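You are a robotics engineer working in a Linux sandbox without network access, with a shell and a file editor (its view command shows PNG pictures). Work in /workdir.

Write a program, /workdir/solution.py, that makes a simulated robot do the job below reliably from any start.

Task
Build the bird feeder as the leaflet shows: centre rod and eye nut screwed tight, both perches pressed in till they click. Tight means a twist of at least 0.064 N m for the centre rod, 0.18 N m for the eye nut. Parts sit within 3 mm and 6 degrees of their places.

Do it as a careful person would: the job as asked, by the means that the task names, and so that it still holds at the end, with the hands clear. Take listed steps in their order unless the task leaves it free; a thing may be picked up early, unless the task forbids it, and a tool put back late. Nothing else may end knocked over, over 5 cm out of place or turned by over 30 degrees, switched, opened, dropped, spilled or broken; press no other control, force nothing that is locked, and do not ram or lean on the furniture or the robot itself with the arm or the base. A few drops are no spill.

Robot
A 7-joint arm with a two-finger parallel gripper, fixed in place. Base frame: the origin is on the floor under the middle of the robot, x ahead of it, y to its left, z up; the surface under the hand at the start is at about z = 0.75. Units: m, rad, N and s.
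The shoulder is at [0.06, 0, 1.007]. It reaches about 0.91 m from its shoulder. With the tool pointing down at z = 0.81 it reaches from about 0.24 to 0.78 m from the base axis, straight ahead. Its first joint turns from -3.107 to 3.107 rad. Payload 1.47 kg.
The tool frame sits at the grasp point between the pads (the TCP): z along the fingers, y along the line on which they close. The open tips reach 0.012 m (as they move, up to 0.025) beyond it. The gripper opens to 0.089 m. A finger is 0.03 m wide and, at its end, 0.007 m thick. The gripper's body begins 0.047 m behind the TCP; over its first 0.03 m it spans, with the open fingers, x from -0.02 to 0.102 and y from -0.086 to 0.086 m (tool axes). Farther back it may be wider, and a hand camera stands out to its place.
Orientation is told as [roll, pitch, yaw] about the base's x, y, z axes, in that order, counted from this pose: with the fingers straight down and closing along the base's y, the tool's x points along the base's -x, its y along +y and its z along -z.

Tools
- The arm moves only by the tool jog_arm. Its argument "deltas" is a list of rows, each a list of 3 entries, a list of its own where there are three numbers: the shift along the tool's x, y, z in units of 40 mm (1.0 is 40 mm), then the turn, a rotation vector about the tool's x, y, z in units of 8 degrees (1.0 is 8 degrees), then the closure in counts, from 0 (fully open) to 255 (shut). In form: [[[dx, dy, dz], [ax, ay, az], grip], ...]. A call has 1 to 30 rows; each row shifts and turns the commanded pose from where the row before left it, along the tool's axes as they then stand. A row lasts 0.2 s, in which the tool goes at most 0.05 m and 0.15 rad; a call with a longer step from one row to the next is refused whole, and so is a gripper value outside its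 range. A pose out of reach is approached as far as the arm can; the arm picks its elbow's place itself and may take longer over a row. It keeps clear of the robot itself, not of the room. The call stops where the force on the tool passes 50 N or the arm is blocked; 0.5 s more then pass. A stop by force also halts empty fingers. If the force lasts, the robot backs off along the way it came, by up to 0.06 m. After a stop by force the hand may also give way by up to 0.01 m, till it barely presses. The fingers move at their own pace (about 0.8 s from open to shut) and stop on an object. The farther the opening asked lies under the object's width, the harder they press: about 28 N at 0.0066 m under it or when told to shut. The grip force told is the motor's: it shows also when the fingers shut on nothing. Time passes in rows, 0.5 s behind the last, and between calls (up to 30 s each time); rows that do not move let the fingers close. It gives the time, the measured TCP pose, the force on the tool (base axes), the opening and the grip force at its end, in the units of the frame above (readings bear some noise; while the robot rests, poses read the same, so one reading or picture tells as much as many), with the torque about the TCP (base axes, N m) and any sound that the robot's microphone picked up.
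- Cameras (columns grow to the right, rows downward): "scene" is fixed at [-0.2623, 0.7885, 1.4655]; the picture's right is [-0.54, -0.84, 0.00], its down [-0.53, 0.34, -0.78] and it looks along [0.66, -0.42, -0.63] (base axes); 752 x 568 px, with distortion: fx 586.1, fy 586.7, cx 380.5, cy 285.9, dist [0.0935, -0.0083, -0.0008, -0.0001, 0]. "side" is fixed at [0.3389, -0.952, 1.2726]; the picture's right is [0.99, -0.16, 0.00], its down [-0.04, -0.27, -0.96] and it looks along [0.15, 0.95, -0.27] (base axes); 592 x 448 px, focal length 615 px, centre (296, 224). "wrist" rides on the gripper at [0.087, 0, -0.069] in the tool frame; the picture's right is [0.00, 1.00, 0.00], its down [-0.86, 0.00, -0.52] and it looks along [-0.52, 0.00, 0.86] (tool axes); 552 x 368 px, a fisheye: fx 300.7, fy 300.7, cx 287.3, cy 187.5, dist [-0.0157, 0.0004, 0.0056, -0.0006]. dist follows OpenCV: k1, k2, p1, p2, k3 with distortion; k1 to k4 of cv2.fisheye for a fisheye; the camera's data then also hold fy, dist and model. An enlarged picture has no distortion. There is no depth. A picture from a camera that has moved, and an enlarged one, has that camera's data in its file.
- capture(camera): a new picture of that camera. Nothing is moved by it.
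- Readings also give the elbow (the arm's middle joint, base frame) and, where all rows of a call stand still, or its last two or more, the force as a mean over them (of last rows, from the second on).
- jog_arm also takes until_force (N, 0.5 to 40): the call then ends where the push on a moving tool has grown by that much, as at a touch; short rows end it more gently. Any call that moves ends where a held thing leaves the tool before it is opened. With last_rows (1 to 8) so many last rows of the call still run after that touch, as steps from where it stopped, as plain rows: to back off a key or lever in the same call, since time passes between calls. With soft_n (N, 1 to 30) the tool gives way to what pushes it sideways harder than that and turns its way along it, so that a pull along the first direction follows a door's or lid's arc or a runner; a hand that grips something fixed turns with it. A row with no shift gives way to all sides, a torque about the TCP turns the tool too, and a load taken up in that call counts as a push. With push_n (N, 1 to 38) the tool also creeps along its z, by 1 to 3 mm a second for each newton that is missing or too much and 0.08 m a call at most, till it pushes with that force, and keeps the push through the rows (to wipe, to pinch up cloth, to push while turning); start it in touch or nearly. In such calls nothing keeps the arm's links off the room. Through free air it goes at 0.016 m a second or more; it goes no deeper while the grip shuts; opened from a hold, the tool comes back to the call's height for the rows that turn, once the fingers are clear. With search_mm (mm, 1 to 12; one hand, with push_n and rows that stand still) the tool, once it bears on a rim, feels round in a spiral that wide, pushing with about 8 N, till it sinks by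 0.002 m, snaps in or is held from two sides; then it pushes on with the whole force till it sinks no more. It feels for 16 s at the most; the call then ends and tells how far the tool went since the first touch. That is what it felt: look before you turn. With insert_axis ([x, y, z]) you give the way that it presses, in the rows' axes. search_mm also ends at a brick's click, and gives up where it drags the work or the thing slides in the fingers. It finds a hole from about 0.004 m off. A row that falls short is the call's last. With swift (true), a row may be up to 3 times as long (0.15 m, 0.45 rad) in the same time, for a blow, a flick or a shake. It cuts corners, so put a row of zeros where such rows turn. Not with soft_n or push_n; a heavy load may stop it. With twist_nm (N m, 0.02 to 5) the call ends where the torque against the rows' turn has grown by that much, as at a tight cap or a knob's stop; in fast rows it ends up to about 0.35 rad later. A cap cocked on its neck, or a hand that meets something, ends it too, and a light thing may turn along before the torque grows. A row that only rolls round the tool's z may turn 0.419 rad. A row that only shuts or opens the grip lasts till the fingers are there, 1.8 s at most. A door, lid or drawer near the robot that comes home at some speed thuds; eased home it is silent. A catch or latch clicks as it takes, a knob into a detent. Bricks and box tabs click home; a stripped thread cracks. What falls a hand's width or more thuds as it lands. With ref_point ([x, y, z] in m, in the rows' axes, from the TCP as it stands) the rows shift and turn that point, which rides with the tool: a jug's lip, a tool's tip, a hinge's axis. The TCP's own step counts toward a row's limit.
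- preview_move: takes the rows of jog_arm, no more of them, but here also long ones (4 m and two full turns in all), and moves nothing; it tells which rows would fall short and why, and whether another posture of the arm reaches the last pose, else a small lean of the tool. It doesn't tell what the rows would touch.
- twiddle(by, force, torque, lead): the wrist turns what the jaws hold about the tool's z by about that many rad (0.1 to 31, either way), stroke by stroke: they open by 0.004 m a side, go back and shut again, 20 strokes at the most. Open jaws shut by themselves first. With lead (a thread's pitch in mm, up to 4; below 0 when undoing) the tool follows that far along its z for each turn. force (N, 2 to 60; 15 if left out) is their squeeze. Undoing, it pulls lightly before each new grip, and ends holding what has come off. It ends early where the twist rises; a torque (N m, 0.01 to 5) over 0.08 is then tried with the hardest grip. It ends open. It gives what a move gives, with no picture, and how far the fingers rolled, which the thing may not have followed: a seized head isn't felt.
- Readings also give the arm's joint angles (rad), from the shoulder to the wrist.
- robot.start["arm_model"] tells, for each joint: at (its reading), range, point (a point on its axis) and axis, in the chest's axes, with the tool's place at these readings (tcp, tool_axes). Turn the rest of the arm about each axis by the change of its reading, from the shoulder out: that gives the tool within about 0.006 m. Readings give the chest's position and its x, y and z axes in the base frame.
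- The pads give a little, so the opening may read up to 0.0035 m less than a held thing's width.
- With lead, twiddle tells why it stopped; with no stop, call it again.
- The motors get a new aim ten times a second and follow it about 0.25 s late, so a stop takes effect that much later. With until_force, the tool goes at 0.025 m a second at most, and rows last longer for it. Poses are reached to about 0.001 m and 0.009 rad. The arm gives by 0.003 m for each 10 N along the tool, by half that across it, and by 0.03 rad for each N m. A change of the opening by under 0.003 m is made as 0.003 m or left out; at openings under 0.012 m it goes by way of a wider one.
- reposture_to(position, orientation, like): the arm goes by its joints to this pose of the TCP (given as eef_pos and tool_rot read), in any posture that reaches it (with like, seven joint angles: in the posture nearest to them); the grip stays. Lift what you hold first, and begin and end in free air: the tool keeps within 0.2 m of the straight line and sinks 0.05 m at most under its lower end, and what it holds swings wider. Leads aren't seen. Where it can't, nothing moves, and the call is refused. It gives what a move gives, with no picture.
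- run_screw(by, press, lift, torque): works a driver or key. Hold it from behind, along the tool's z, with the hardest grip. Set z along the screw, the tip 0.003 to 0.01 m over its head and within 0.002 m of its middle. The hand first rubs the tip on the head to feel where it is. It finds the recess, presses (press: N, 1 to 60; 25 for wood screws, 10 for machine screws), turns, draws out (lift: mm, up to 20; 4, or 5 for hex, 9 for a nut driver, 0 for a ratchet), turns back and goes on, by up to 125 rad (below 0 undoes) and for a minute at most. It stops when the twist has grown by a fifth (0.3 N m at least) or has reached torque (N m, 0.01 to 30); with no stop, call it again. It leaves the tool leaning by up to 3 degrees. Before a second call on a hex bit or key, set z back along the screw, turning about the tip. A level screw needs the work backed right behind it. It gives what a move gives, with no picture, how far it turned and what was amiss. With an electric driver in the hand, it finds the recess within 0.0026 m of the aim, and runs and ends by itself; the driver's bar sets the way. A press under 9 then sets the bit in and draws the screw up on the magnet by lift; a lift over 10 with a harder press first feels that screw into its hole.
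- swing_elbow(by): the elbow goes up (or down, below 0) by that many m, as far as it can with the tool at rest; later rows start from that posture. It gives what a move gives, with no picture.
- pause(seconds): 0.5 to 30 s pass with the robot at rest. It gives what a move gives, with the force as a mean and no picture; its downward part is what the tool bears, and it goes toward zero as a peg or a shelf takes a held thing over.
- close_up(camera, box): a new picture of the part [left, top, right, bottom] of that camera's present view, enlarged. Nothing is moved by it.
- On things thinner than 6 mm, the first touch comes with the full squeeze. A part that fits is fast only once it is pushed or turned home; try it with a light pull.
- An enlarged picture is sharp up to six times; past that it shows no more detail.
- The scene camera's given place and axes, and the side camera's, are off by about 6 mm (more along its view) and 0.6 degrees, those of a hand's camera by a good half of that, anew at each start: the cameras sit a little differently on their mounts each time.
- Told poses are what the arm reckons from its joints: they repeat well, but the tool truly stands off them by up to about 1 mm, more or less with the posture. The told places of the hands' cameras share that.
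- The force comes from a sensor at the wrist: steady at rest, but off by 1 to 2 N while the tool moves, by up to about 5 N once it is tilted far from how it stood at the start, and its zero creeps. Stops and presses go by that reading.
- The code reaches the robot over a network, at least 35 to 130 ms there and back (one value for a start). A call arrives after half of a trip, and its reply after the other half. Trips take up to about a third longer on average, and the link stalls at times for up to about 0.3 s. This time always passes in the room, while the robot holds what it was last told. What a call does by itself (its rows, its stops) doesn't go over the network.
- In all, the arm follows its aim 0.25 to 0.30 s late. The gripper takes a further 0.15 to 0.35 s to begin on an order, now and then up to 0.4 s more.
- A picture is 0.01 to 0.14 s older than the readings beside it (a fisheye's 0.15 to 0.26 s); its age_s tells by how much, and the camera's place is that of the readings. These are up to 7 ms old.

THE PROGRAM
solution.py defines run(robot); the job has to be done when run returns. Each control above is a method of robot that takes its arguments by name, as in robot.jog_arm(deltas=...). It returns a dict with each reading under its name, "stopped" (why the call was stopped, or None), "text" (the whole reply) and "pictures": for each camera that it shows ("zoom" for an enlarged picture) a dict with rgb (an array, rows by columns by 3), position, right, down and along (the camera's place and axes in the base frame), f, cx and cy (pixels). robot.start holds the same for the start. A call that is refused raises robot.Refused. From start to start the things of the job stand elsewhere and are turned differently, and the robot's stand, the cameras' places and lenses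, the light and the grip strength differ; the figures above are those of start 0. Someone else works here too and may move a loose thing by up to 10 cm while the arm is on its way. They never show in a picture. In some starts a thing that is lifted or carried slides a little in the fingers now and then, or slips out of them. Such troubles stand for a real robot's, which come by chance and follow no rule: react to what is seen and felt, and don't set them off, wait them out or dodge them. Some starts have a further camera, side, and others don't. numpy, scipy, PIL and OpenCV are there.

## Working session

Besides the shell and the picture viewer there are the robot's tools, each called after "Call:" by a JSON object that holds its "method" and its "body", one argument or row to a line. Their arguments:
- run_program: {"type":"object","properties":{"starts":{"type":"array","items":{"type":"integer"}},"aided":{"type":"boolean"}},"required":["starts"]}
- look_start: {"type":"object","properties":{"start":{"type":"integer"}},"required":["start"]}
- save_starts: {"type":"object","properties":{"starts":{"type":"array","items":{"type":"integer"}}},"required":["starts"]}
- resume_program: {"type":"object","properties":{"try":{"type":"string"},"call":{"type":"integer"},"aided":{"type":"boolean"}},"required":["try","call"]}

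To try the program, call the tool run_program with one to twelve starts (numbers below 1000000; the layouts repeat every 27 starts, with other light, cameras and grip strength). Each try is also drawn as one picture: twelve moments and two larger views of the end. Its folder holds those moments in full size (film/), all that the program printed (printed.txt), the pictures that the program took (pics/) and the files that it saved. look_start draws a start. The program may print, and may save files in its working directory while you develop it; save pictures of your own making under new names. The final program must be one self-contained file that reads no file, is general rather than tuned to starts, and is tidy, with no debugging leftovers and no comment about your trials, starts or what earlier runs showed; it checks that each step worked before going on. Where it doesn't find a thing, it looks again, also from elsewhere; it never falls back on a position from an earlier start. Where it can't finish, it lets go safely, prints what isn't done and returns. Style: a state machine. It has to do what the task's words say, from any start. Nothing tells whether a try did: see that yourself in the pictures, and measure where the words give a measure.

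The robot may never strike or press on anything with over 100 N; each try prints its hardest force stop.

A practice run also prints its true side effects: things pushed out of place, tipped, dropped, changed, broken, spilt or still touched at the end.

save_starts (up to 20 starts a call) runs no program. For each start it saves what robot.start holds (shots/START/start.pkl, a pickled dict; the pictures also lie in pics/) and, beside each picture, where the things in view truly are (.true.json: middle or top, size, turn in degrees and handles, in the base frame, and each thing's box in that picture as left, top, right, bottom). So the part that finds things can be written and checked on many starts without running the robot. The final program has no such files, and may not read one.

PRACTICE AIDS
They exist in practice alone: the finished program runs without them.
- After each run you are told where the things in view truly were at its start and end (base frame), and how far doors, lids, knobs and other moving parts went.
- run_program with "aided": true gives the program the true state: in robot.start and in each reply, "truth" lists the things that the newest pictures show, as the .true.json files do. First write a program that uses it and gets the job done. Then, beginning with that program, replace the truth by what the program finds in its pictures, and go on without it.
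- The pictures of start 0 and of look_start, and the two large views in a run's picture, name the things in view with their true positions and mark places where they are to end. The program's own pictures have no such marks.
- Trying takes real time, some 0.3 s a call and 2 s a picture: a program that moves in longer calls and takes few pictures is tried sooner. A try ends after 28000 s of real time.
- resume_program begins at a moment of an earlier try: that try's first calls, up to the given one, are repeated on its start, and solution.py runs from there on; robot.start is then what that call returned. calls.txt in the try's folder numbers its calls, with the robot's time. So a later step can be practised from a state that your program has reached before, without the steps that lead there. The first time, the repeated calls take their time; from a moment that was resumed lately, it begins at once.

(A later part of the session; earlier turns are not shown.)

View /tmp/sc1.png

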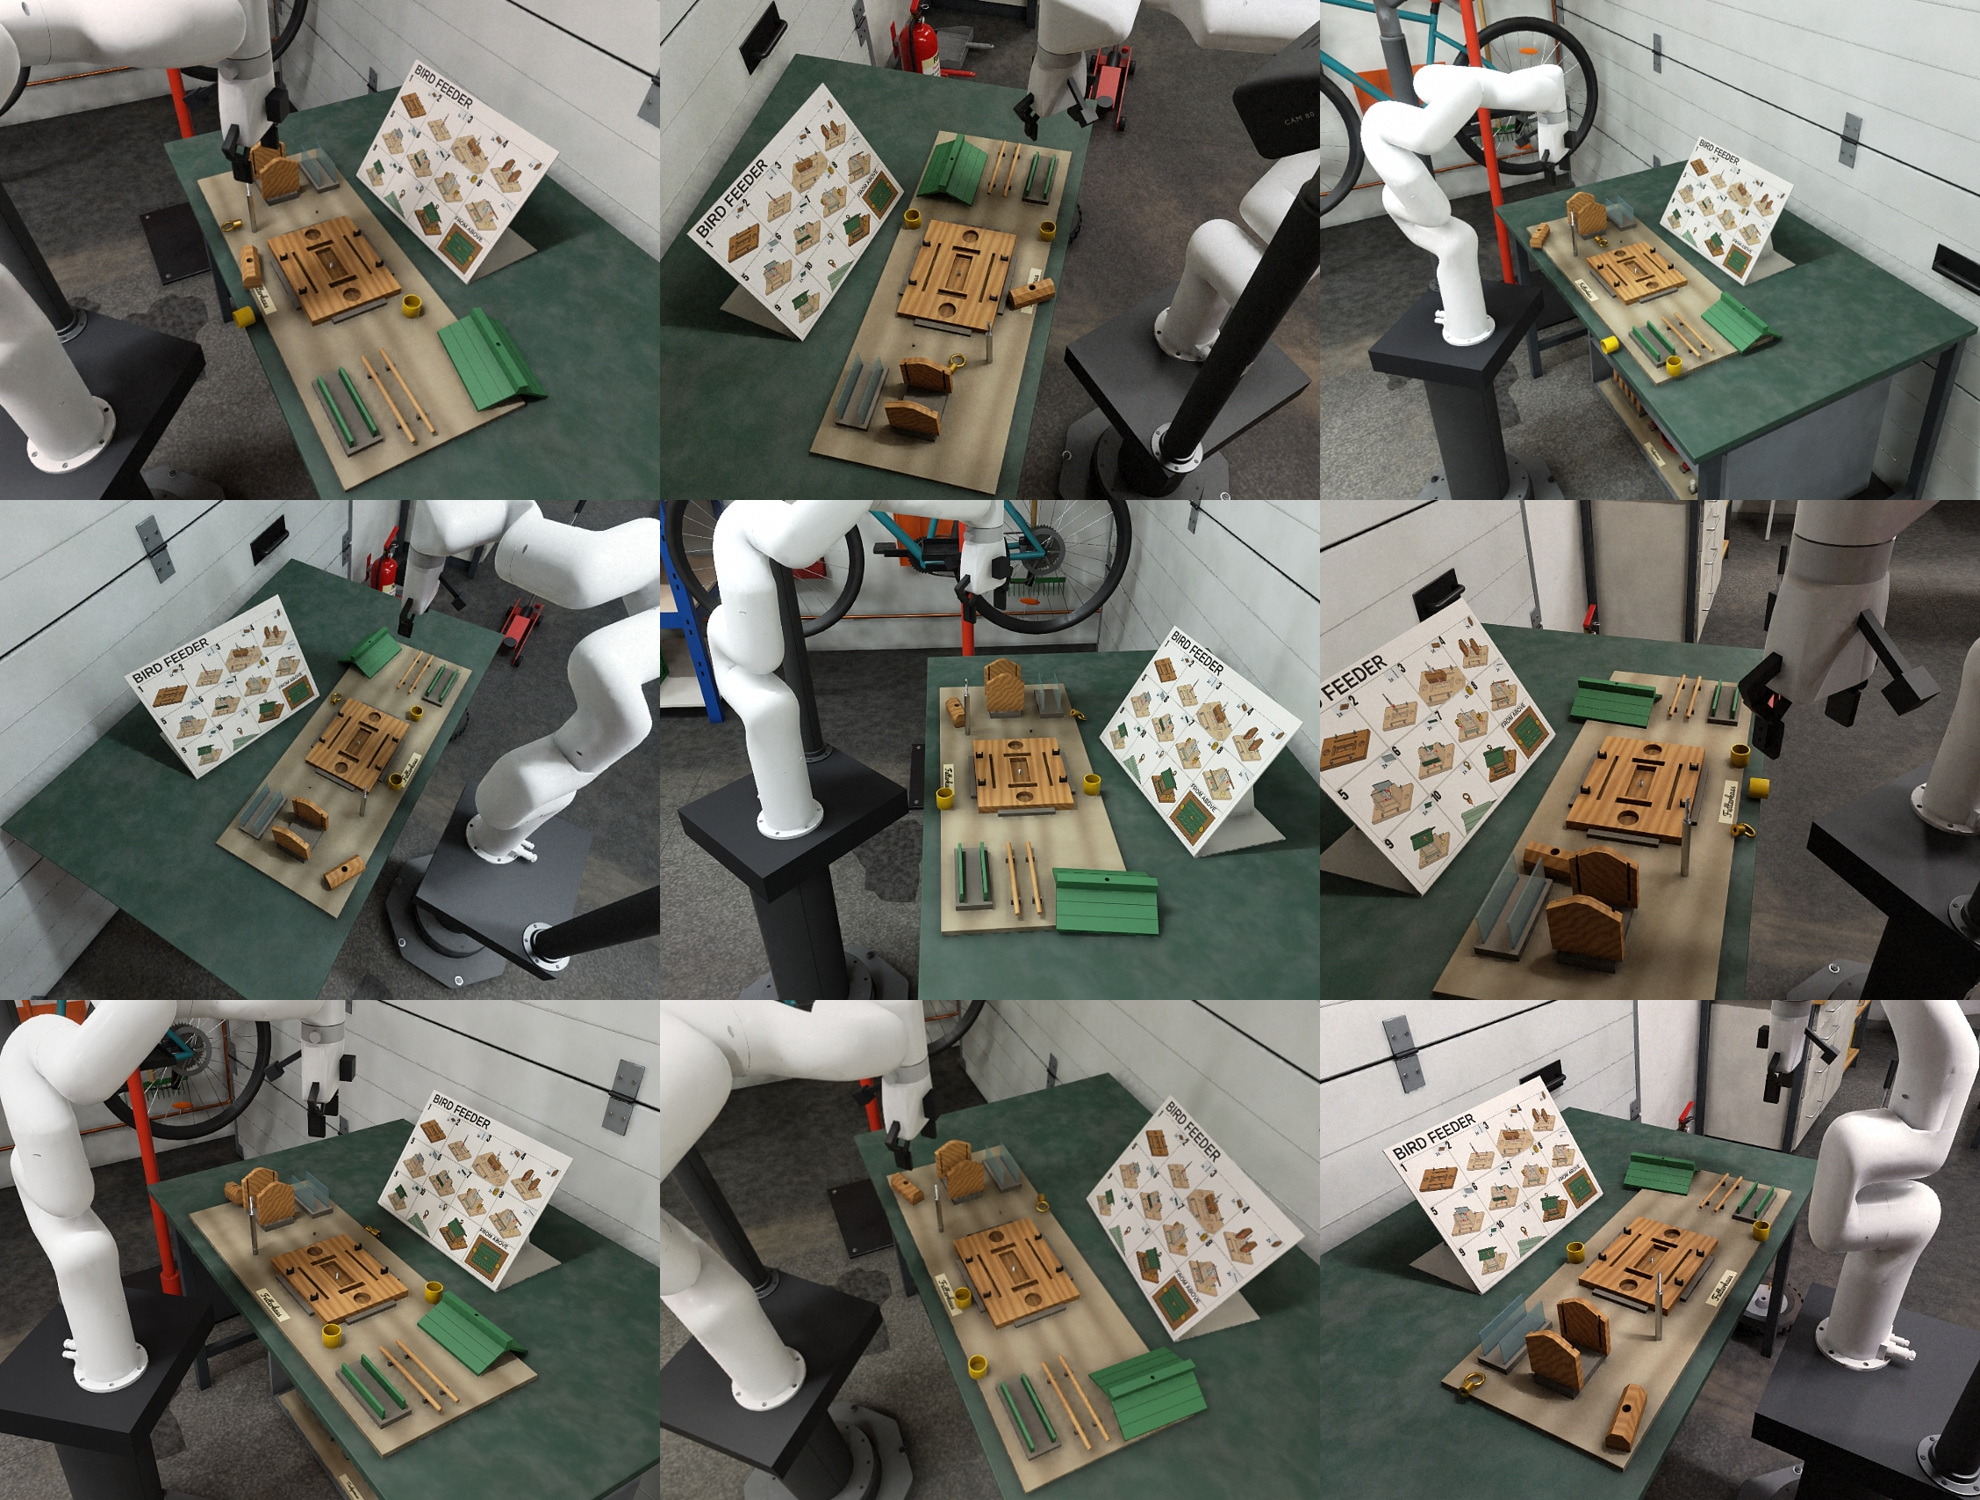

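View /tmp/sc2.png

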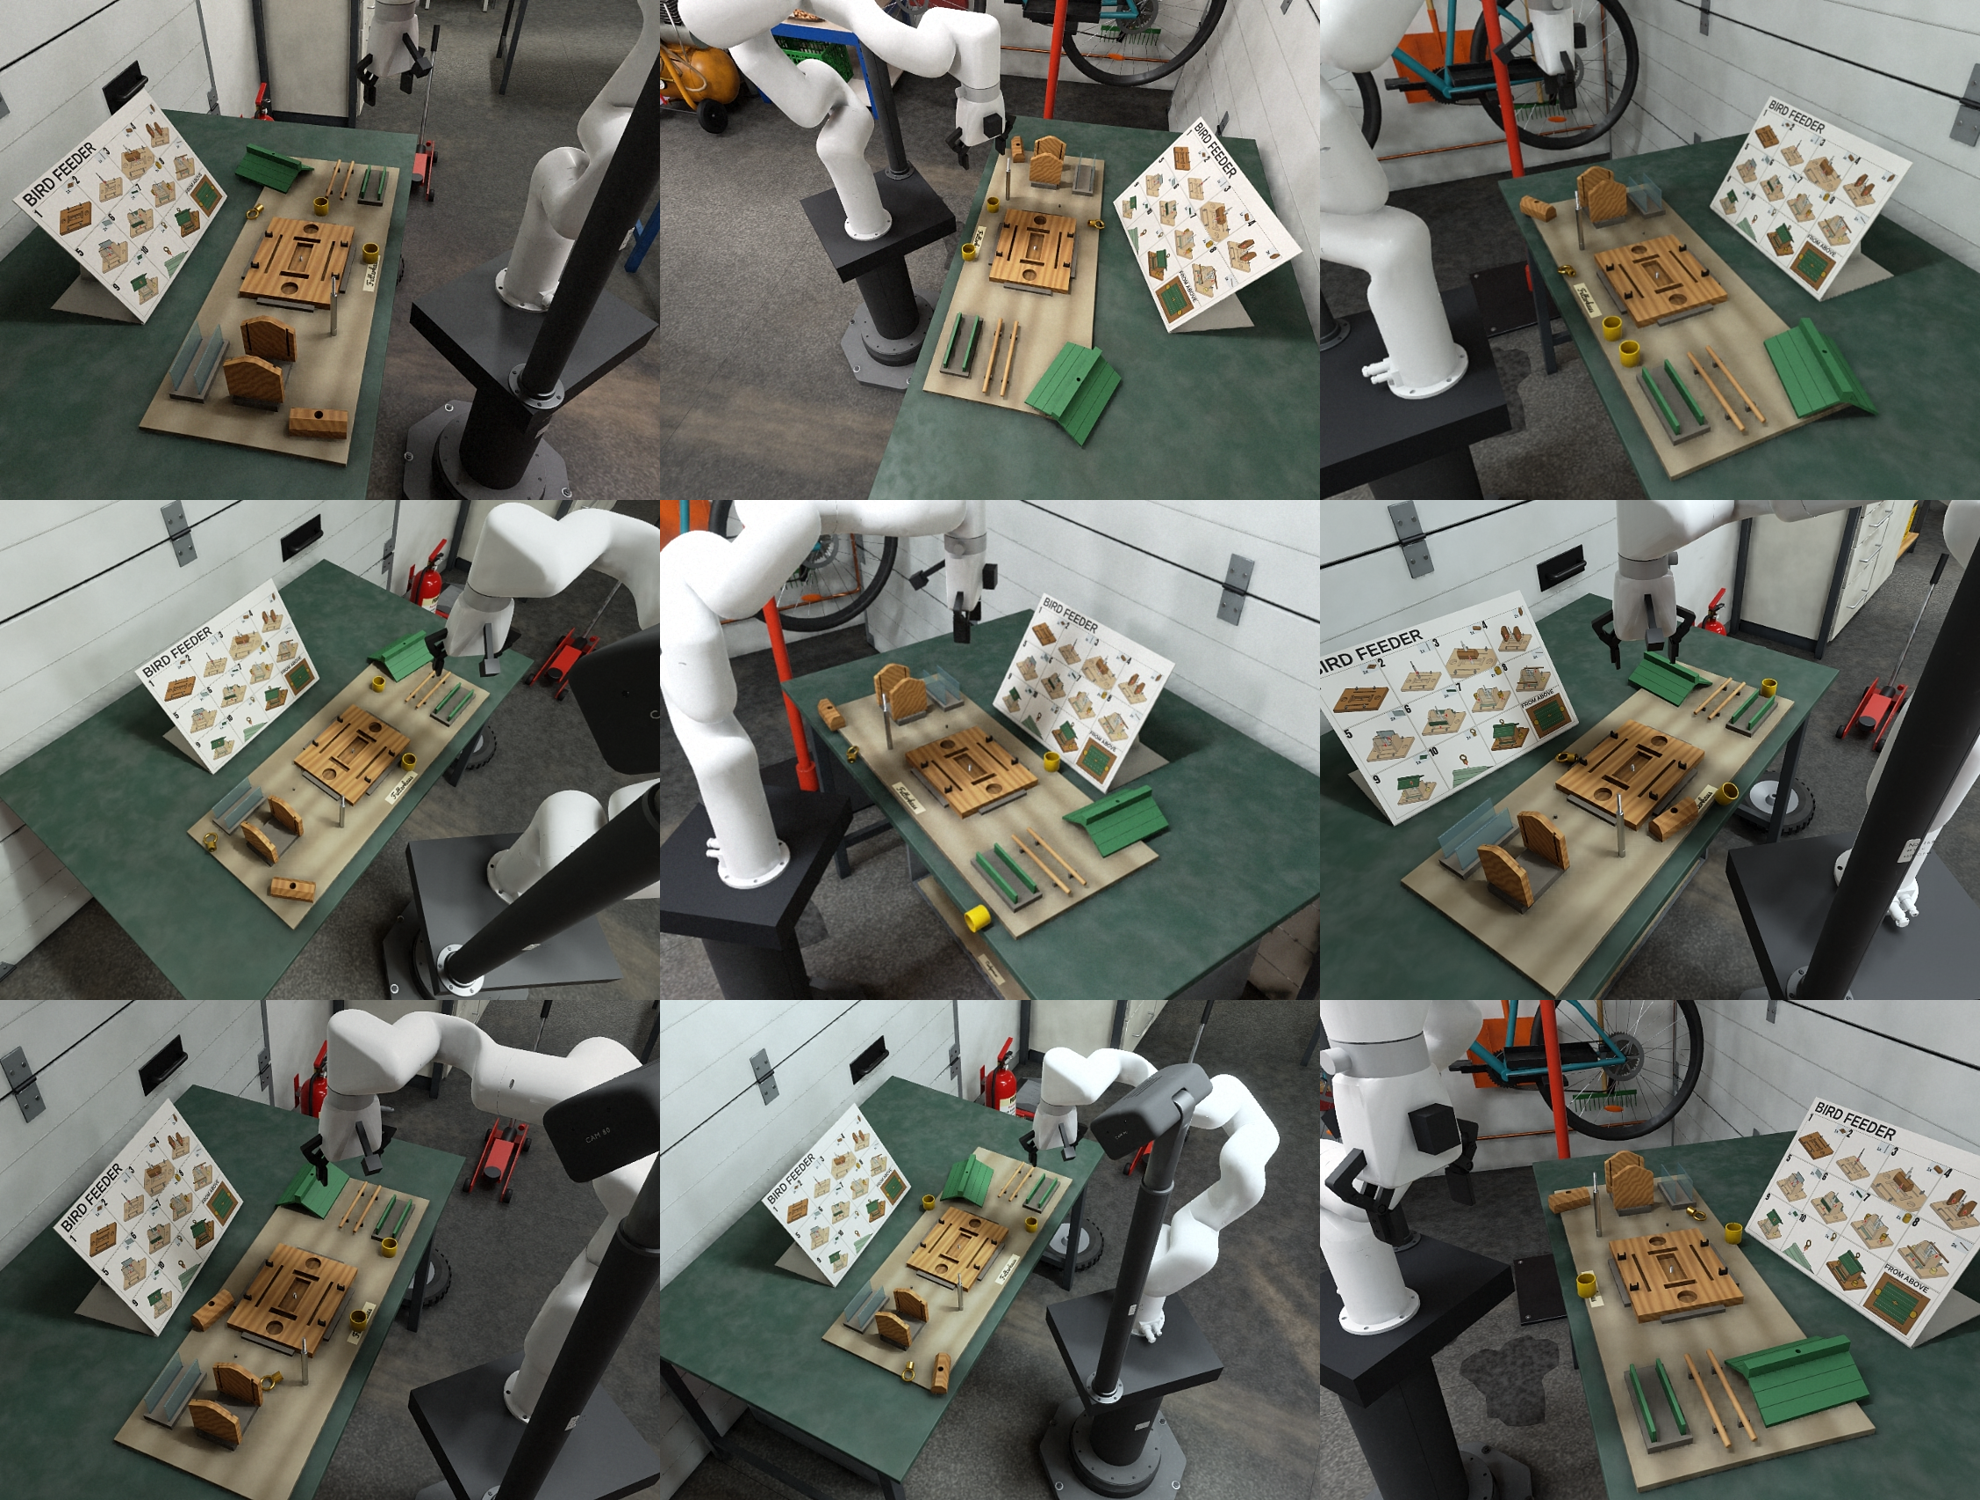

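```bash
cd /workdir; cat > /tmp/a.py <<'E'
import pickle, json, numpy as np, glob
for i in range(27):
    s=pickle.load(open(f'shots/{i}/start.pkl','rb'))
    T={}
    for f in glob.glob(f'shots/{i}/pics/*.true.json'):
        for x in json.load(open(f))['things']:
            T[(x['name'],tuple(x['centre']))]=x
    t=list(T.values())
    rod=[x for x in t if 'rod' in x['name']][0]
    pe=[x for x in t if 'perch' in x['name']][0]
    a=np.radians(pe['yaw']); R=np.array([[np.cos(a),-np.sin(a)],[np.sin(a),np.cos(a)]])
    # floor centre = rod - R@(−0.175,−0.105)
    c=np.array(rod['centre'][:2])-R@np.array([-0.175,-0.105])
    print(i,'tcp',s['eef_pos'],s['tool_rot'],'ch',s.get('chest position'),'floor',c.round(3),pe['yaw'],'z',pe['centre'][2],{c:p['rgb'].shape[:2] for c,p in s['pictures'].items()},len(t), s['pictures']['scene']['position'], s['pictures']['wrist']['f'], s['pictures']['wrist'].get('model'))
    for x in sorted(t,key=lambda x:x['name']):
        if i<2 or x['name'] in('seed cup','eye nut','seed wedge','feeder roof'):
            p=R.T@(np.array(x['centre'][:2])-c)
            print('    ',x['name'],(p*1000).round(0),x['centre'][2],'r=%.3f'%np.hypot(*x['centre'][:2]),x['size'] if i<1 else '',(x['yaw']-pe['yaw']+180)%360-180,x['tilt'],x['foot_top_z'],{k:v for k,v in x.items() if k not in('name','centre','size','yaw','tilt','foot_top_z','box')} or '')
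E
python3 /tmp/a.py
```

```text
0 tcp [0.4182, 0.3321, 1.056] [0.0, 0.0, 0.0] ch [-0.0002, 0.0003, 1.007] floor [0.474 0.389] -45.0 z 0.775 {'scene': (568, 752), 'wrist': (368, 552), 'side': (448, 592)} 16 [-0.2623  0.7885  1.4655] 300.7 fisheye
     centre rod [-175. -105.] 0.835 r=0.518 [0.012, 0.012, 0.147] 0.0 0 [0.762, 0.909] 
     clear pane [-295.   83.] 0.796 r=0.732 [0.107, 0.003, 0.06] 0.0 0 [0.766, 0.826] 
     clear pane [-295.  123.] 0.796 r=0.769 [0.107, 0.003, 0.06] 0.0 0 [0.766, 0.826] 
     eye nut [-208. -158.] 0.769 r=0.475 [0.034, 0.018, 0.048] 18.0 106 [0.752, 0.785] 
     feeder floor [-0.  0.] 0.778 r=0.613 [0.24, 0.19, 0.032] 0.0 0 [0.762, 0.794] 
     feeder project board [-0. -5.] 0.764 r=0.608 [0.82, 0.33, 0.028] 0.0 0 [0.75, 0.778] 
     feeder roof [337.  90.] 0.79 r=0.805 [0.164, 0.128, 0.057] -167.0 0 [0.762, 0.819] 
     gable wall [-336.  -10.] 0.82 r=0.660 [0.012, 0.09, 0.108] 0.0 0 [0.766, 0.874] 
     gable wall [-256.  -10.] 0.82 r=0.631 [0.012, 0.09, 0.108] -180.0 0 [0.766, 0.874] 
     perch [309. -45.] 0.775 r=0.675 [0.17, 0.009, 0.009] 0.0 0 [0.77, 0.779] 
     perch [310.  -9.] 0.775 r=0.706 [0.17, 0.009, 0.009] 0.0 0 [0.77, 0.779] 
     seed cup [155. -33.] 0.778 r=0.616 [0.034, 0.034, 0.032] 79.0 0 [0.762, 0.794] 
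     seed cup [-104.  145.] 0.778 r=0.756 [0.034, 0.034, 0.032] 105.0 0 [0.762, 0.794] 
     seed wedge [-396.  -12.] 0.78 r=0.685 [0.088, 0.036, 0.036] -118.0 0 [0.762, 0.798] 
     trough board [ 299. -135.] 0.78 r=0.596 [0.124, 0.006, 0.028] 0.0 0 [0.766, 0.794] 
     trough board [299. -94.] 0.78 r=0.629 [0.124, 0.006, 0.028] 0.0 0 [0.766, 0.794] 
1 tcp [0.4623, -0.0515, 1.0822] [0.0, 0.0, 0.0] ch [-0.0001, 0.0, 1.0068] floor [0.403 0.319] -45.0 z 0.775 {'scene': (568, 752), 'wrist': (368, 552), 'side': (448, 592)} 14 [-0.2163  0.7721  1.3684] 300.7 fisheye
     centre rod [-175. -105.] 0.835 r=0.421  0.0 0 [0.762, 0.909] 
     clear pane [-295.   82.] 0.796 r=0.637  0.0 0 [0.766, 0.826] 
     clear pane [-295.  123.] 0.796 r=0.675  0.0 0 [0.766, 0.826] 
     eye nut [  57. -130.] 0.771 r=0.397  -155.0 91 [0.762, 0.78] 
     feeder roof [270.  87.] 0.79 r=0.682  0.0 0 [0.762, 0.819] 
     gable wall [-335.  -10.] 0.82 r=0.571  0.0 0 [0.766, 0.874] 
     gable wall [-254.  -10.] 0.82 r=0.536  -180.0 0 [0.766, 0.874] 
     perch [310. -46.] 0.775 r=0.594  0.0 0 [0.77, 0.779] 
     perch [310.  -9.] 0.775 r=0.623  0.0 0 [0.77, 0.779] 
     seed cup [ -10. -138.] 0.778 r=0.376  -105.0 0 [0.762, 0.794] 
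     seed cup [122. 200.] 0.767 r=0.734  0.0 90 [0.743, 0.791] 
     seed wedge [-168.  127.] 0.78 r=0.646  -88.0 0 [0.762, 0.798] 
     trough board [ 300. -135.] 0.78 r=0.520  0.0 0 [0.766, 0.794] 
     trough board [300. -95.] 0.78 r=0.549  0.0 0 [0.766, 0.794] 
2 tcp [0.0629, 0.3647, 1.0499] [0.0, 0.0, 0.0] ch [-0.0, -0.0, 1.0069] floor [0.332 0.389] -45.0 z 0.775 {'scene': (568, 752), 'wrist': (368, 552), 'side': (448, 592)} 16 [ 0.7177 -0.2839  1.4993] 300.7 fisheye
     eye nut [ 99. 174.] 0.758 r=0.686  100.0 90 [0.743, 0.773] 
     feeder roof [311. 138.] 0.79 r=0.701  96.0 0 [0.762, 0.819] 
     seed cup [ 130. -144.] 0.778 r=0.376  -120.0 0 [0.762, 0.794] 
     seed cup [ 37. 203.] 0.766 r=0.713  -176.0 90 [0.746, 0.787] 
     seed wedge [-390.    1.] 0.78 r=0.667  -95.0 0 [0.762, 0.798] 
3 tcp [0.2433, 0.3838, 1.0951] [0.002, 0.0, 0.002] ch [-0.0001, -0.0002, 1.0071] floor [0.332 0.46 ] -45.0 z 0.775 {'scene': (568, 752), 'wrist': (368, 552), 'side': (448, 592)} 16 [ 0.4898 -0.3107  1.4596] 300.7 fisheye
     eye nut [-383. -157.] 0.769 r=0.621  -22.0 105 [0.752, 0.785] 
     feeder roof [270.  87.] 0.79 r=0.672  0.0 0 [0.762, 0.819] 
     seed cup [ 164. -164.] 0.778 r=0.402  -93.0 0 [0.762, 0.794] 
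     seed cup [162. -87.] 0.778 r=0.478  0.0 0 [0.762, 0.794] 
     seed wedge [  30. -160.] 0.78 r=0.404  2.0 0 [0.762, 0.798] 
4 tcp [0.1872, 0.3387, 1.052] [-0.002, 0.002, -0.004] ch [0.0002, 0.0, 1.0069] floor [0.474 0.389] -45.0 z 0.775 {'scene': (568, 752), 'wrist': (368, 552), 'side': (448, 592)} 16 [ 0.7629 -0.5123  1.9233] 300.7 fisheye
     eye nut [-206.  124.] 0.769 r=0.748  -101.0 102 [0.755, 0.783] 
     feeder roof [353. 115.] 0.79 r=0.835  -69.0 0 [0.762, 0.819] 
     seed cup [  60. -158.] 0.778 r=0.468  32.0 0 [0.762, 0.794] 
     seed cup [ 367. -199.] 0.766 r=0.593  2.0 90 [0.742, 0.79] 
     seed wedge [-282. -141.] 0.78 r=0.518  -22.0 0 [0.762, 0.798] 
5 tcp [0.3987, 0.0306, 1.0812] [0.0, 0.0, 0.0] ch [-0.0, -0.0, 1.0071] floor [0.332 0.389] -45.0 z 0.775 {'scene': (568, 752), 'wrist': (368, 552), 'side': (448, 592)} 14 [-0.5088  0.5428  1.4653] 300.7 fisheye
     eye nut [-176.  -65.] 0.769 r=0.494  -139.0 102 [0.755, 0.783] 
     feeder roof [335. 101.] 0.79 r=0.678  -86.0 0 [0.762, 0.819] 
     seed cup [  73. -130.] 0.778 r=0.381  73.0 0 [0.762, 0.794] 
     seed cup [ 176. -138.] 0.778 r=0.396  163.0 0 [0.762, 0.794] 
     seed wedge [-408.  -36.] 0.78 r=0.652  -146.0 0 [0.762, 0.798] 
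6 tcp [0.2175, 0.4635, 1.0171] [0.0, 0.0, -0.002] ch [0.0001, 0.0001, 1.007] floor [0.368 0.425] -45.0 z 0.775 {'scene': (568, 752), 'wrist': (368, 552), 'side': (448, 592)} 16 [ 0.6827 -0.38    1.4191] 300.7 fisheye
     eye nut [  56. -174.] 0.764 r=0.387  138.0 76 [0.746, 0.782] 
     feeder roof [328. 133.] 0.79 r=0.751  110.0 0 [0.762, 0.819] 
     seed cup [ 110. -135.] 0.778 r=0.431  177.0 0 [0.762, 0.794] 
     seed cup [198.  64.] 0.778 r=0.644  76.0 0 [0.762, 0.794] 
     seed wedge [-377. -128.] 0.78 r=0.601  43.0 0 [0.762, 0.798] 
7 tcp [0.2353, 0.2899, 1.0059] [-0.002, 0.0, 0.002] ch [0.0001, 0.0002, 1.0069] floor [0.438 0.283] -45.0 z 0.775 {'scene': (568, 752), 'wrist': (368, 552), 'side': (448, 592)} 16 [ 0.6508 -0.2559  1.6522] 300.7 fisheye
     eye nut [-182. -153.] 0.769 r=0.364  73.0 102 [0.755, 0.783] 
     feeder roof [270.  87.] 0.79 r=0.708  0.0 0 [0.762, 0.819] 
     seed cup [100. 143.] 0.778 r=0.686  138.0 0 [0.762, 0.794] 
     seed cup [-12. 138.] 0.778 r=0.654  105.0 0 [0.762, 0.794] 
     seed wedge [-195.  -29.] 0.78 r=0.488  113.0 0 [0.762, 0.798] 
8 tcp [0.1581, 0.4514, 1.0855] [0.002, 0.0, 0.002] ch [-0.0001, 0.0002, 1.0071] floor [0.474 0.319] -45.0 z 0.775 {'scene': (568, 752), 'wrist': (368, 552), 'side': (448, 592)} 14 [ 0.5821 -0.423   1.5202] 300.7 fisheye
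     eye nut [-178.   89.] 0.769 r=0.653  64.0 102 [0.755, 0.783] 
     feeder roof [270.  87.] 0.79 r=0.750  0.0 0 [0.762, 0.819] 
     seed cup [ 124. -147.] 0.778 r=0.475  102.0 0 [0.762, 0.794] 
     seed cup [  2. 155.] 0.778 r=0.724  25.0 0 [0.762, 0.794] 
     seed wedge [-217. -157.] 0.78 r=0.417  -172.0 0 [0.762, 0.798] 
9 tcp [0.2374, 0.3758, 1.069] [0.0, 0.0, 0.0] ch [0.0, 0.0001, 1.0071] floor [0.332 0.46 ] -45.0 z 0.775 {'scene': (568, 752), 'wrist': (368, 552), 'side': (448, 592)} 16 [ 0.5994 -0.2684  1.5816] 300.7 fisheye
     eye nut [-208. -147.] 0.769 r=0.509  -17.0 102 [0.755, 0.783] 
     feeder roof [322. 159.] 0.784 r=0.755  -10.0 5 [0.75, 0.819] 
     seed cup [  46. -203.] 0.766 r=0.359  5.0 90 [0.746, 0.787] 
     seed cup [168.  88.] 0.778 r=0.652  101.0 0 [0.762, 0.794] 
     seed wedge [ -60. -152.] 0.78 r=0.435  -15.0 0 [0.762, 0.798] 
10 tcp [0.4426, 0.0783, 1.0393] [0.002, 0.002, 0.0] ch [0.0001, 0.0001, 1.007] floor [0.403 0.319] -45.0 z 0.775 {'scene': (568, 752), 'wrist': (368, 552), 'side': (448, 592)} 16 [-0.2931  0.6639  1.901 ] 300.7 fisheye
     eye nut [-196.  -46.] 0.769 r=0.484  73.0 102 [0.755, 0.783] 
     feeder roof [270.  87.] 0.79 r=0.682  0.0 0 [0.762, 0.819] 
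     seed cup [112. 134.] 0.778 r=0.667  144.0 0 [0.762, 0.794] 
     seed cup [ 145. -158.] 0.778 r=0.407  49.0 0 [0.762, 0.794] 
     seed wedge [ -16. -155.] 0.78 r=0.358  -57.0 0 [0.762, 0.798] 
11 tcp [0.1837, 0.3451, 1.0329] [0.0, 0.0, 0.0] ch [-0.0001, -0.0001, 1.0071] floor [0.403 0.319] -45.0 z 0.775 {'scene': (568, 752), 'wrist': (368, 552), 'side': (448, 592)} 16 [ 0.8583 -1.158   1.7702] 300.7 fisheye
     eye nut [-196.  -10.] 0.769 r=0.519  105.0 102 [0.755, 0.783] 
     feeder roof [340. 115.] 0.786 r=0.742  2.0 5 [0.75, 0.821] 
     seed cup [ 244. -203.] 0.766 r=0.432  3.0 90 [0.746, 0.787] 
     seed cup [ 398. -117.] 0.778 r=0.604  -160.0 0 [0.762, 0.794] 
     seed wedge [-312. -160.] 0.78 r=0.432  141.0 0 [0.762, 0.798] 
12 tcp [0.4394, -0.266, 1.0422] [0.0, 0.0, 0.0] ch [0.0001, -0.0001, 1.007] floor [ 0.46 -0.06] -90.0 z 0.775 {'scene': (568, 752), 'wrist': (368, 552), 'side': (448, 592)} 16 [0.1996 0.5057 1.7005] 300.7 fisheye
     eye nut [106. 132.] 0.769 r=0.615  100.0 102 [0.755, 0.783] 
     feeder roof [316. 133.] 0.784 r=0.702  -11.0 5 [0.75, 0.819] 
     seed cup [162. -95.] 0.778 r=0.427  -53.0 0 [0.762, 0.794] 
     seed cup [ -61. -139.] 0.778 r=0.321  89.0 0 [0.762, 0.794] 
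     seed wedge [-321. -138.] 0.78 r=0.414  151.0 0 [0.762, 0.798] 
13 tcp [0.1436, 0.4915, 1.055] [0.0, 0.0, 0.002] ch [-0.0, 0.0001, 1.0071] floor [0.332 0.389] -45.0 z 0.775 {'scene': (568, 752), 'wrist': (368, 552), 'side': (448, 592)} 16 [ 1.0339 -0.5086  1.599 ] 300.7 fisheye
     eye nut [-237.  171.] 0.765 r=0.735  -169.0 125 [0.741, 0.788] 
     feeder roof [365. 104.] 0.787 r=0.694  -95.0 5 [0.75, 0.824] 
     seed cup [  89. -159.] 0.778 r=0.353  -96.0 0 [0.762, 0.794] 
     seed cup [ 63. 142.] 0.778 r=0.652  3.0 0 [0.762, 0.794] 
     seed wedge [-250. -126.] 0.78 r=0.481  -166.0 0 [0.762, 0.798] 
14 tcp [0.0267, 0.4461, 1.0905] [0.0, 0.0, 0.002] ch [0.0001, -0.0001, 1.0071] floor [0.368 0.425] -45.0 z 0.775 {'scene': (568, 752), 'wrist': (368, 552), 'side': (448, 592)} 14 [-0.2696  0.8155  1.3877] 300.7 fisheye
     eye nut [ -65. -183.] 0.763 r=0.391  40.0 119 [0.741, 0.784] 
     feeder roof [253. 109.] 0.79 r=0.703  -93.0 0 [0.762, 0.819] 
     seed cup [  39. -200.] 0.766 r=0.361  2.0 90 [0.746, 0.787] 
     seed cup [ 109. -160.] 0.778 r=0.406  139.0 0 [0.762, 0.794] 
     seed wedge [-203.   80.] 0.78 r=0.684  82.0 0 [0.762, 0.798] 
15 tcp [0.3657, 0.3575, 1.1008] [0.0, 0.0, 0.0] ch [0.0001, -0.0001, 1.0071] floor [0.403 0.319] -45.0 z 0.775 {'scene': (568, 752), 'wrist': (368, 552), 'side': (448, 592)} 16 [ 0.6606 -0.7539  1.6015] 300.7 fisheye
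     eye nut [-123.  169.] 0.76 r=0.682  -82.0 87 [0.742, 0.778] 
     feeder roof [277. 128.] 0.784 r=0.721  -177.0 5 [0.75, 0.819] 
     seed cup [154. 132.] 0.778 r=0.677  169.0 0 [0.762, 0.794] 
     seed cup [ 157. -109.] 0.778 r=0.456  3.0 0 [0.762, 0.794] 
     seed wedge [-416.  -39.] 0.779 r=0.591  176.0 15 [0.75, 0.808] 
16 tcp [0.203, 0.3862, 1.0426] [0.0, 0.0, 0.0] ch [-0.0, 0.0001, 1.007] floor [0.403 0.389] -45.0 z 0.775 {'scene': (568, 752), 'wrist': (368, 552), 'side': (448, 592)} 16 [ 0.6063 -0.2591  1.6404] 300.7 fisheye
     eye nut [-155.  148.] 0.769 r=0.723  70.0 102 [0.755, 0.783] 
     feeder roof [344. 103.] 0.79 r=0.751  88.0 0 [0.762, 0.819] 
     seed cup [  34. -131.] 0.778 r=0.431  153.0 0 [0.762, 0.794] 
     seed cup [ 188. -162.] 0.778 r=0.444  -24.0 0 [0.762, 0.794] 
     seed wedge [-326. -138.] 0.78 r=0.527  -161.0 0 [0.762, 0.798] 
17 tcp [0.3503, -0.394, 1.0113] [-0.002, 0.0, -0.002] ch [-0.0002, -0.0, 1.007] floor [ 0.46 -0.01] -90.0 z 0.775 {'scene': (568, 752), 'wrist': (368, 552), 'side': (448, 592)} 14 [0.0585 0.7589 1.4541] 300.7 fisheye
     eye nut [-394.  108.] 0.769 r=0.686  102.0 102 [0.755, 0.783] 
     feeder roof [323. 137.] 0.79 r=0.684  -81.0 0 [0.762, 0.819] 
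     seed cup [ 190. -164.] 0.778 r=0.357  50.0 0 [0.762, 0.794] 
     seed cup [-55. 144.] 0.778 r=0.606  129.0 0 [0.762, 0.794] 
     seed wedge [-347. -141.] 0.78 r=0.464  -167.0 0 [0.762, 0.798] 
18 tcp [0.4572, 0.0715, 1.034] [0.0, 0.0, -0.002] ch [0.0001, 0.0001, 1.0069] floor [0.368 0.354] -45.0 z 0.775 {'scene': (568, 752), 'wrist': (368, 552), 'side': (448, 592)} 16 [-0.3239  0.7375  1.5078] 300.7 fisheye
     eye nut [140. 147.] 0.769 r=0.674  -121.0 102 [0.755, 0.783] 
     feeder roof [324. 150.] 0.79 r=0.740  69.0 0 [0.762, 0.819] 
     seed cup [179.  -5.] 0.778 r=0.539  95.0 0 [0.762, 0.794] 
     seed cup [  39. -143.] 0.778 r=0.370  116.0 0 [0.762, 0.794] 
     seed wedge [-361. -118.] 0.78 r=0.526  -83.0 0 [0.762, 0.798] 
19 tcp [0.2636, 0.2511, 1.0024] [-0.002, 0.0, 0.002] ch [0.0, 0.0, 1.007] floor [0.403 0.319] -45.0 z 0.775 {'scene': (568, 752), 'wrist': (368, 552), 'side': (448, 592)} 16 [ 0.9386 -0.1622  1.6057] 300.7 fisheye
     eye nut [-122.  150.] 0.768 r=0.663  -164.0 107 [0.751, 0.785] 
     feeder roof [348. 130.] 0.788 r=0.759  -26.0 3 [0.756, 0.819] 
     seed cup [-126. -138.] 0.778 r=0.378  100.0 0 [0.762, 0.794] 
     seed cup [  55. -162.] 0.778 r=0.366  24.0 0 [0.762, 0.794] 
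     seed wedge [-386. -112.] 0.78 r=0.515  -166.0 0 [0.762, 0.798] 
20 tcp [0.3984, 0.2354, 1.1034] [0.0, 0.0, 0.0] ch [0.0001, 0.0002, 1.007] floor [0.51 0.04] -90.0 z 0.775 {'scene': (568, 752), 'wrist': (368, 552), 'side': (448, 592)} 16 [ 0.1354 -0.7658  1.4305] 300.7 fisheye
     eye nut [-103. -162.] 0.769 r=0.376  -75.0 102 [0.755, 0.783] 
     feeder roof [345. 133.] 0.784 r=0.712  164.0 5 [0.75, 0.819] 
     seed cup [ 188. -139.] 0.778 r=0.399  164.0 0 [0.762, 0.794] 
     seed cup [ 117. -143.] 0.778 r=0.375  22.0 0 [0.762, 0.794] 
     seed wedge [-367. -153.] 0.78 r=0.541  30.0 0 [0.762, 0.798] 
21 tcp [0.3733, 0.1191, 1.0843] [0.003, 0.0, -0.002] ch [-0.0001, -0.0002, 1.0071] floor [0.403 0.319] -45.0 z 0.775 {'scene': (568, 752), 'wrist': (368, 552), 'side': (448, 592)} 16 [-0.2285  0.422   1.6897] 300.7 fisheye
     eye nut [-391.   96.] 0.769 r=0.691  151.0 102 [0.755, 0.783] 
     feeder roof [367. 102.] 0.79 r=0.747  168.0 0 [0.762, 0.819] 
     seed cup [223.  84.] 0.778 r=0.658  -177.0 0 [0.762, 0.794] 
     seed cup [  59. -130.] 0.778 r=0.399  -91.0 0 [0.762, 0.794] 
     seed wedge [-354. -121.] 0.78 r=0.488  121.0 0 [0.762, 0.798] 
22 tcp [0.3984, 0.3553, 1.0929] [0.0, 0.0, 0.0] ch [-0.0, 0.0001, 1.0069] floor [0.403 0.319] -45.0 z 0.775 {'scene': (568, 752), 'wrist': (368, 552), 'side': (448, 592)} 16 [ 0.6657 -0.7793  1.6582] 300.7 fisheye
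     eye nut [-208. -184.] 0.761 r=0.358  -124.0 83 [0.743, 0.779] 
     feeder roof [299. 151.] 0.79 r=0.752  88.0 0 [0.762, 0.819] 
     seed cup [ 89. 156.] 0.778 r=0.682  -76.0 0 [0.762, 0.794] 
     seed cup [ 345. -204.] 0.766 r=0.508  1.0 92 [0.745, 0.788] 
     seed wedge [-357. -168.] 0.78 r=0.453  177.0 0 [0.762, 0.798] 
23 tcp [0.3938, 0.3223, 1.006] [0.0, 0.0, 0.0] ch [-0.0, -0.0001, 1.0071] floor [0.368 0.354] -45.0 z 0.775 {'scene': (568, 752), 'wrist': (368, 552), 'side': (448, 592)} 16 [-0.3831  0.4622  1.4788] 300.7 fisheye
     eye nut [-46. 135.] 0.769 r=0.647  -165.0 102 [0.755, 0.783] 
     feeder roof [311. 113.] 0.79 r=0.701  81.0 0 [0.762, 0.819] 
     seed cup [  43. -186.] 0.771 r=0.329  114.0 29 [0.747, 0.796] 
     seed cup [ 402. -105.] 0.778 r=0.578  -50.0 0 [0.762, 0.794] 
     seed wedge [ -68. -140.] 0.78 r=0.375  -14.0 0 [0.762, 0.798] 
24 tcp [0.4216, 0.2472, 1.099] [0.0, 0.0, 0.0] ch [0.0001, -0.0001, 1.007] floor [0.438 0.354] -45.0 z 0.775 {'scene': (568, 752), 'wrist': (368, 552), 'side': (448, 592)} 16 [-0.3991  0.6117  1.856 ] 300.7 fisheye
     eye nut [-201.  -43.] 0.769 r=0.535  -129.0 102 [0.755, 0.783] 
     feeder roof [324. 106.] 0.788 r=0.768  -180.0 2 [0.757, 0.819] 
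     seed cup [ 205. -137.] 0.778 r=0.499  -101.0 0 [0.762, 0.794] 
     seed cup [ -11. -147.] 0.778 r=0.415  -165.0 0 [0.762, 0.794] 
     seed wedge [-101.  138.] 0.78 r=0.699  -16.0 0 [0.762, 0.798] 
25 tcp [0.3698, 0.1481, 1.0671] [0.0, 0.0, -0.002] ch [0.0001, 0.0002, 1.007] floor [0.403 0.389] -45.0 z 0.775 {'scene': (568, 752), 'wrist': (368, 552), 'side': (448, 592)} 16 [-0.7704  0.6704  2.1528] 300.7 fisheye
     eye nut [-397.  -87.] 0.769 r=0.611  -71.0 104 [0.753, 0.785] 
     feeder roof [233. 102.] 0.79 r=0.705  15.0 0 [0.762, 0.819] 
     seed cup [ 163. -145.] 0.778 r=0.450  58.0 0 [0.762, 0.794] 
     seed cup [104. 159.] 0.778 r=0.728  93.0 0 [0.762, 0.794] 
     seed wedge [-368. -159.] 0.78 r=0.537  -156.0 0 [0.762, 0.798] 
26 tcp [0.399, -0.1021, 1.0844] [-0.004, 0.0, -0.002] ch [0.0, 0.0002, 1.007] floor [0.474 0.319] -45.0 z 0.775 {'scene': (568, 752), 'wrist': (368, 552), 'side': (448, 592)} 14 [ 0.8637 -0.4352  1.3805] 300.7 fisheye
     eye nut [-191.  118.] 0.769 r=0.684  127.0 102 [0.755, 0.783] 
     feeder roof [304.  94.] 0.79 r=0.775  94.0 0 [0.762, 0.819] 
     seed cup [  12. -164.] 0.778 r=0.415  123.0 0 [0.762, 0.794] 
     seed cup [-79. 158.] 0.778 r=0.719  -171.0 0 [0.762, 0.794] 
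     seed wedge [-321. -145.] 0.78 r=0.466  104.0 0 [0.762, 0.798] 
```

```bash
cd /workdir; cat > solution.py <<'E'
import numpy as np
def run(robot):
    r=robot.close_up(camera="scene", box=[60,80,300,260]); print(r['text']); print({k:v for k,v in r['pictures']['zoom'].items() if k!='rgb'}, r['pictures']['zoom']['rgb'].shape)
    r=robot.close_up(camera="scene", box=[100,120,220,210])
    r=robot.close_up(camera="scene", box=[200,100,320,190])
    r=robot.close_up(camera="scene", box=[120,190,240,280])
    r=robot.close_up(camera="scene", box=[220,160,340,250])
    r=robot.close_up(camera="scene", box=[260,230,460,380])
    r=robot.close_up(camera="scene", box=[130,310,330,460])
    r=robot.close_up(camera="scene", box=[340,150,540,300])
    r=robot.close_up(camera="wrist", box=[200,50,400,200]);print({k:v for k,v in r['pictures']['zoom'].items() if k!='rgb'}, r['pictures']['zoom']['rgb'].shape)
    r=robot.jog_arm(deltas=[[[0,0,0],[0,0,0],0]]); print(r['text'], r.keys(), r['pictures'].keys())
    print([m for m in dir(robot) if not m.startswith('_')])
E
```

```text
(no output)
```

Call:
{"method": "run_program", "body": {
  "starts": [5],
  "aided": true
}}

```text
start 5: the program ran to its end; ended at 2 s after 10 calls; force stops 0; side effects: none; picture: runs/003_start5/film.png
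truly, at the start (base frame, m): seed wedge middle [0.018, 0.652, 0.78], turned 169.0 degrees; gable wall middle [0.088, 0.619, 0.82], turned -45.0 degrees; clear pane middle [0.182, 0.656, 0.796], turned -45.0 degrees; trough board middle [0.449, 0.081, 0.78], turned -45.0 degrees; seed cup middle [0.292, 0.245, 0.778], turned 28.0 degrees; gable wall middle [0.145, 0.562, 0.82], turned 135.0 degrees; clear pane middle [0.211, 0.684, 0.796], turned -45.0 degrees; trough board middle [0.477, 0.11, 0.78], turned -45.0 degrees; seed cup middle [0.359, 0.166, 0.778], turned 118.0 degrees; feeder roof middle [0.64, 0.223, 0.79], turned -131.0 degrees; centre rod middle [0.134, 0.438, 0.835], turned -45.0 degrees; perch middle [0.52, 0.138, 0.775], turned -45.0 degrees; perch middle [0.545, 0.163, 0.775], turned -45.0 degrees; eye nut middle [0.162, 0.467, 0.769], turned 176.0 degrees
truly, at the end (base frame, m): seed wedge middle [0.018, 0.652, 0.78], turned 169.0 degrees; gable wall middle [0.088, 0.619, 0.82], turned -45.0 degrees; clear pane middle [0.182, 0.656, 0.796], turned -45.0 degrees; trough board middle [0.449, 0.081, 0.78], turned -45.0 degrees; seed cup middle [0.292, 0.245, 0.778], turned 28.0 degrees; gable wall middle [0.145, 0.562, 0.82], turned 135.0 degrees; clear pane middle [0.211, 0.684, 0.796], turned -45.0 degrees; trough board middle [0.477, 0.11, 0.78], turned -45.0 degrees; seed cup middle [0.359, 0.166, 0.778], turned 118.0 degrees; feeder roof middle [0.64, 0.223, 0.79], turned -131.0 degrees; centre rod middle [0.134, 0.438, 0.835], turned -45.0 degrees; perch middle [0.52, 0.138, 0.775], turned -45.0 degrees; perch middle [0.545, 0.163, 0.775], turned -45.0 degrees; eye nut middle [0.162, 0.467, 0.769], turned 176.0 degrees
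3.19 times; it has an f, cx and cy of its own
{'position': array([-0.5088,  0.5428,  1.4653]), 'right': array([-0.2473, -0.9689,  0.    ]), 'down': array([-0.5951,  0.1519, -0.7892]), 'along': array([ 0.7647, -0.1952, -0.6142]), 'f': 1939.7, 'cx': 1001.2, 'cy': 647.1, 'age_s': 0.102} (567, 752, 3)
{'position': array([0.3114, 0.0313, 1.151 ]), 'right': array([1.e-04, 1.e+00, 7.e-04]), 'down': array([ 8.555e-01, -4.000e-04,  5.178e-01]), 'along': array([ 5.178e-01,  5.000e-04, -8.555e-01]), 'f': 733.2, 'cx': 237.6, 'cy': 451.4, 'age_s': 0.209} (552, 552, 3)
clock: 1.8
eef_pos: [0.3987, 0.0305, 1.0812]
tool_rot: [0.0, 0.0, 0.0]
wrist_force: [0.0, 0.1, 0.1]
mean force: [-0.01, 0.04, -0.05]
moment: [-0.01, 0.0, 0.0]
finger_gap: 0.0889
grip_force: 0.0
joint angles: [1.377, -0.86, -0.808, 2.114, -0.585, 1.681, -2.438]
elbow: [0.0589, -0.202, 1.2261]
joints allow a turn about the tool's z of: [6.283, -1.396]
chest position: [-0.0, -0.0, 1.0071]
chest axes: [[1.0, 0.0, 0.0], [0.0, 1.0, 0.0], [0.0, 0.0, 1.0]] dict_keys(['stopped', 'text', 'clock', 'eef_pos', 'tool_rot', 'wrist_force', 'mean force', 'moment', 'finger_gap', 'grip_force', 'joint angles', 'elbow', "joints allow a turn about the tool's z of", 'chest position', 'chest axes', 'truth', 'pictures']) dict_keys([])
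['Refused', 'start']
```

```bash
cd /workdir; ls -R runs/003_start5; cat runs/003_start5/calls.txt; python3 - <<'E'
from PIL import Image
import glob
fs=sorted(glob.glob('/workdir/runs/003_start5/pics/*zoom*.png'))
print(fs)
W=Image.new('RGB',(752*2,570*2))
for j,f in enumerate(fs[1:5]): W.paste(Image.open(f),((j%2)*752,(j//2)*570))
W.save('/tmp/a.png')
W=Image.new('RGB',(752*2,570*2))
for j,f in enumerate(fs[5:9]): W.paste(Image.open(f),((j%2)*752,(j//2)*570))
W.save('/tmp/b.png')
E
```

```text
runs/003_start5:
calls.txt
film
film.png
pics
printed.txt
solution.py

runs/003_start5/film:
00_0s.png
01_0s.png
02_0s.png
03_0s.png
04_0s.png
05_0s.png
06_2s.png
07_2s.png
08_2s.png
09_2s.png
10_2s.png
11_2s.png

runs/003_start5/pics:
000_scene.json
000_scene.png
000_side.json
000_side.png
000_wrist.json
000_wrist.png
001_zoom.json
001_zoom.png
002_zoom.json
002_zoom.png
003_zoom.json
003_zoom.png
004_zoom.json
004_zoom.png
005_zoom.json
005_zoom.png
006_zoom.json
006_zoom.png
007_zoom.json
007_zoom.png
008_zoom.json
008_zoom.png
009_zoom.json
009_zoom.png
1 0.1 s close_up
2 0.2 s close_up
3 0.3 s close_up
4 0.4 s close_up
5 0.5 s close_up
6 0.6 s close_up
7 0.7 s close_up
8 0.8 s close_up
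9 0.9 s close_up
10 1.8 s jog_arm
['/workdir/runs/003_start5/pics/001_zoom.png', '/workdir/runs/003_start5/pics/002_zoom.png', '/workdir/runs/003_start5/pics/003_zoom.png', '/workdir/runs/003_start5/pics/004_zoom.png', '/workdir/runs/003_start5/pics/005_zoom.png', '/workdir/runs/003_start5/pics/006_zoom.png', '/workdir/runs/003_start5/pics/007_zoom.png', '/workdir/runs/003_start5/pics/008_zoom.png', '/workdir/runs/003_start5/pics/009_zoom.png']
```

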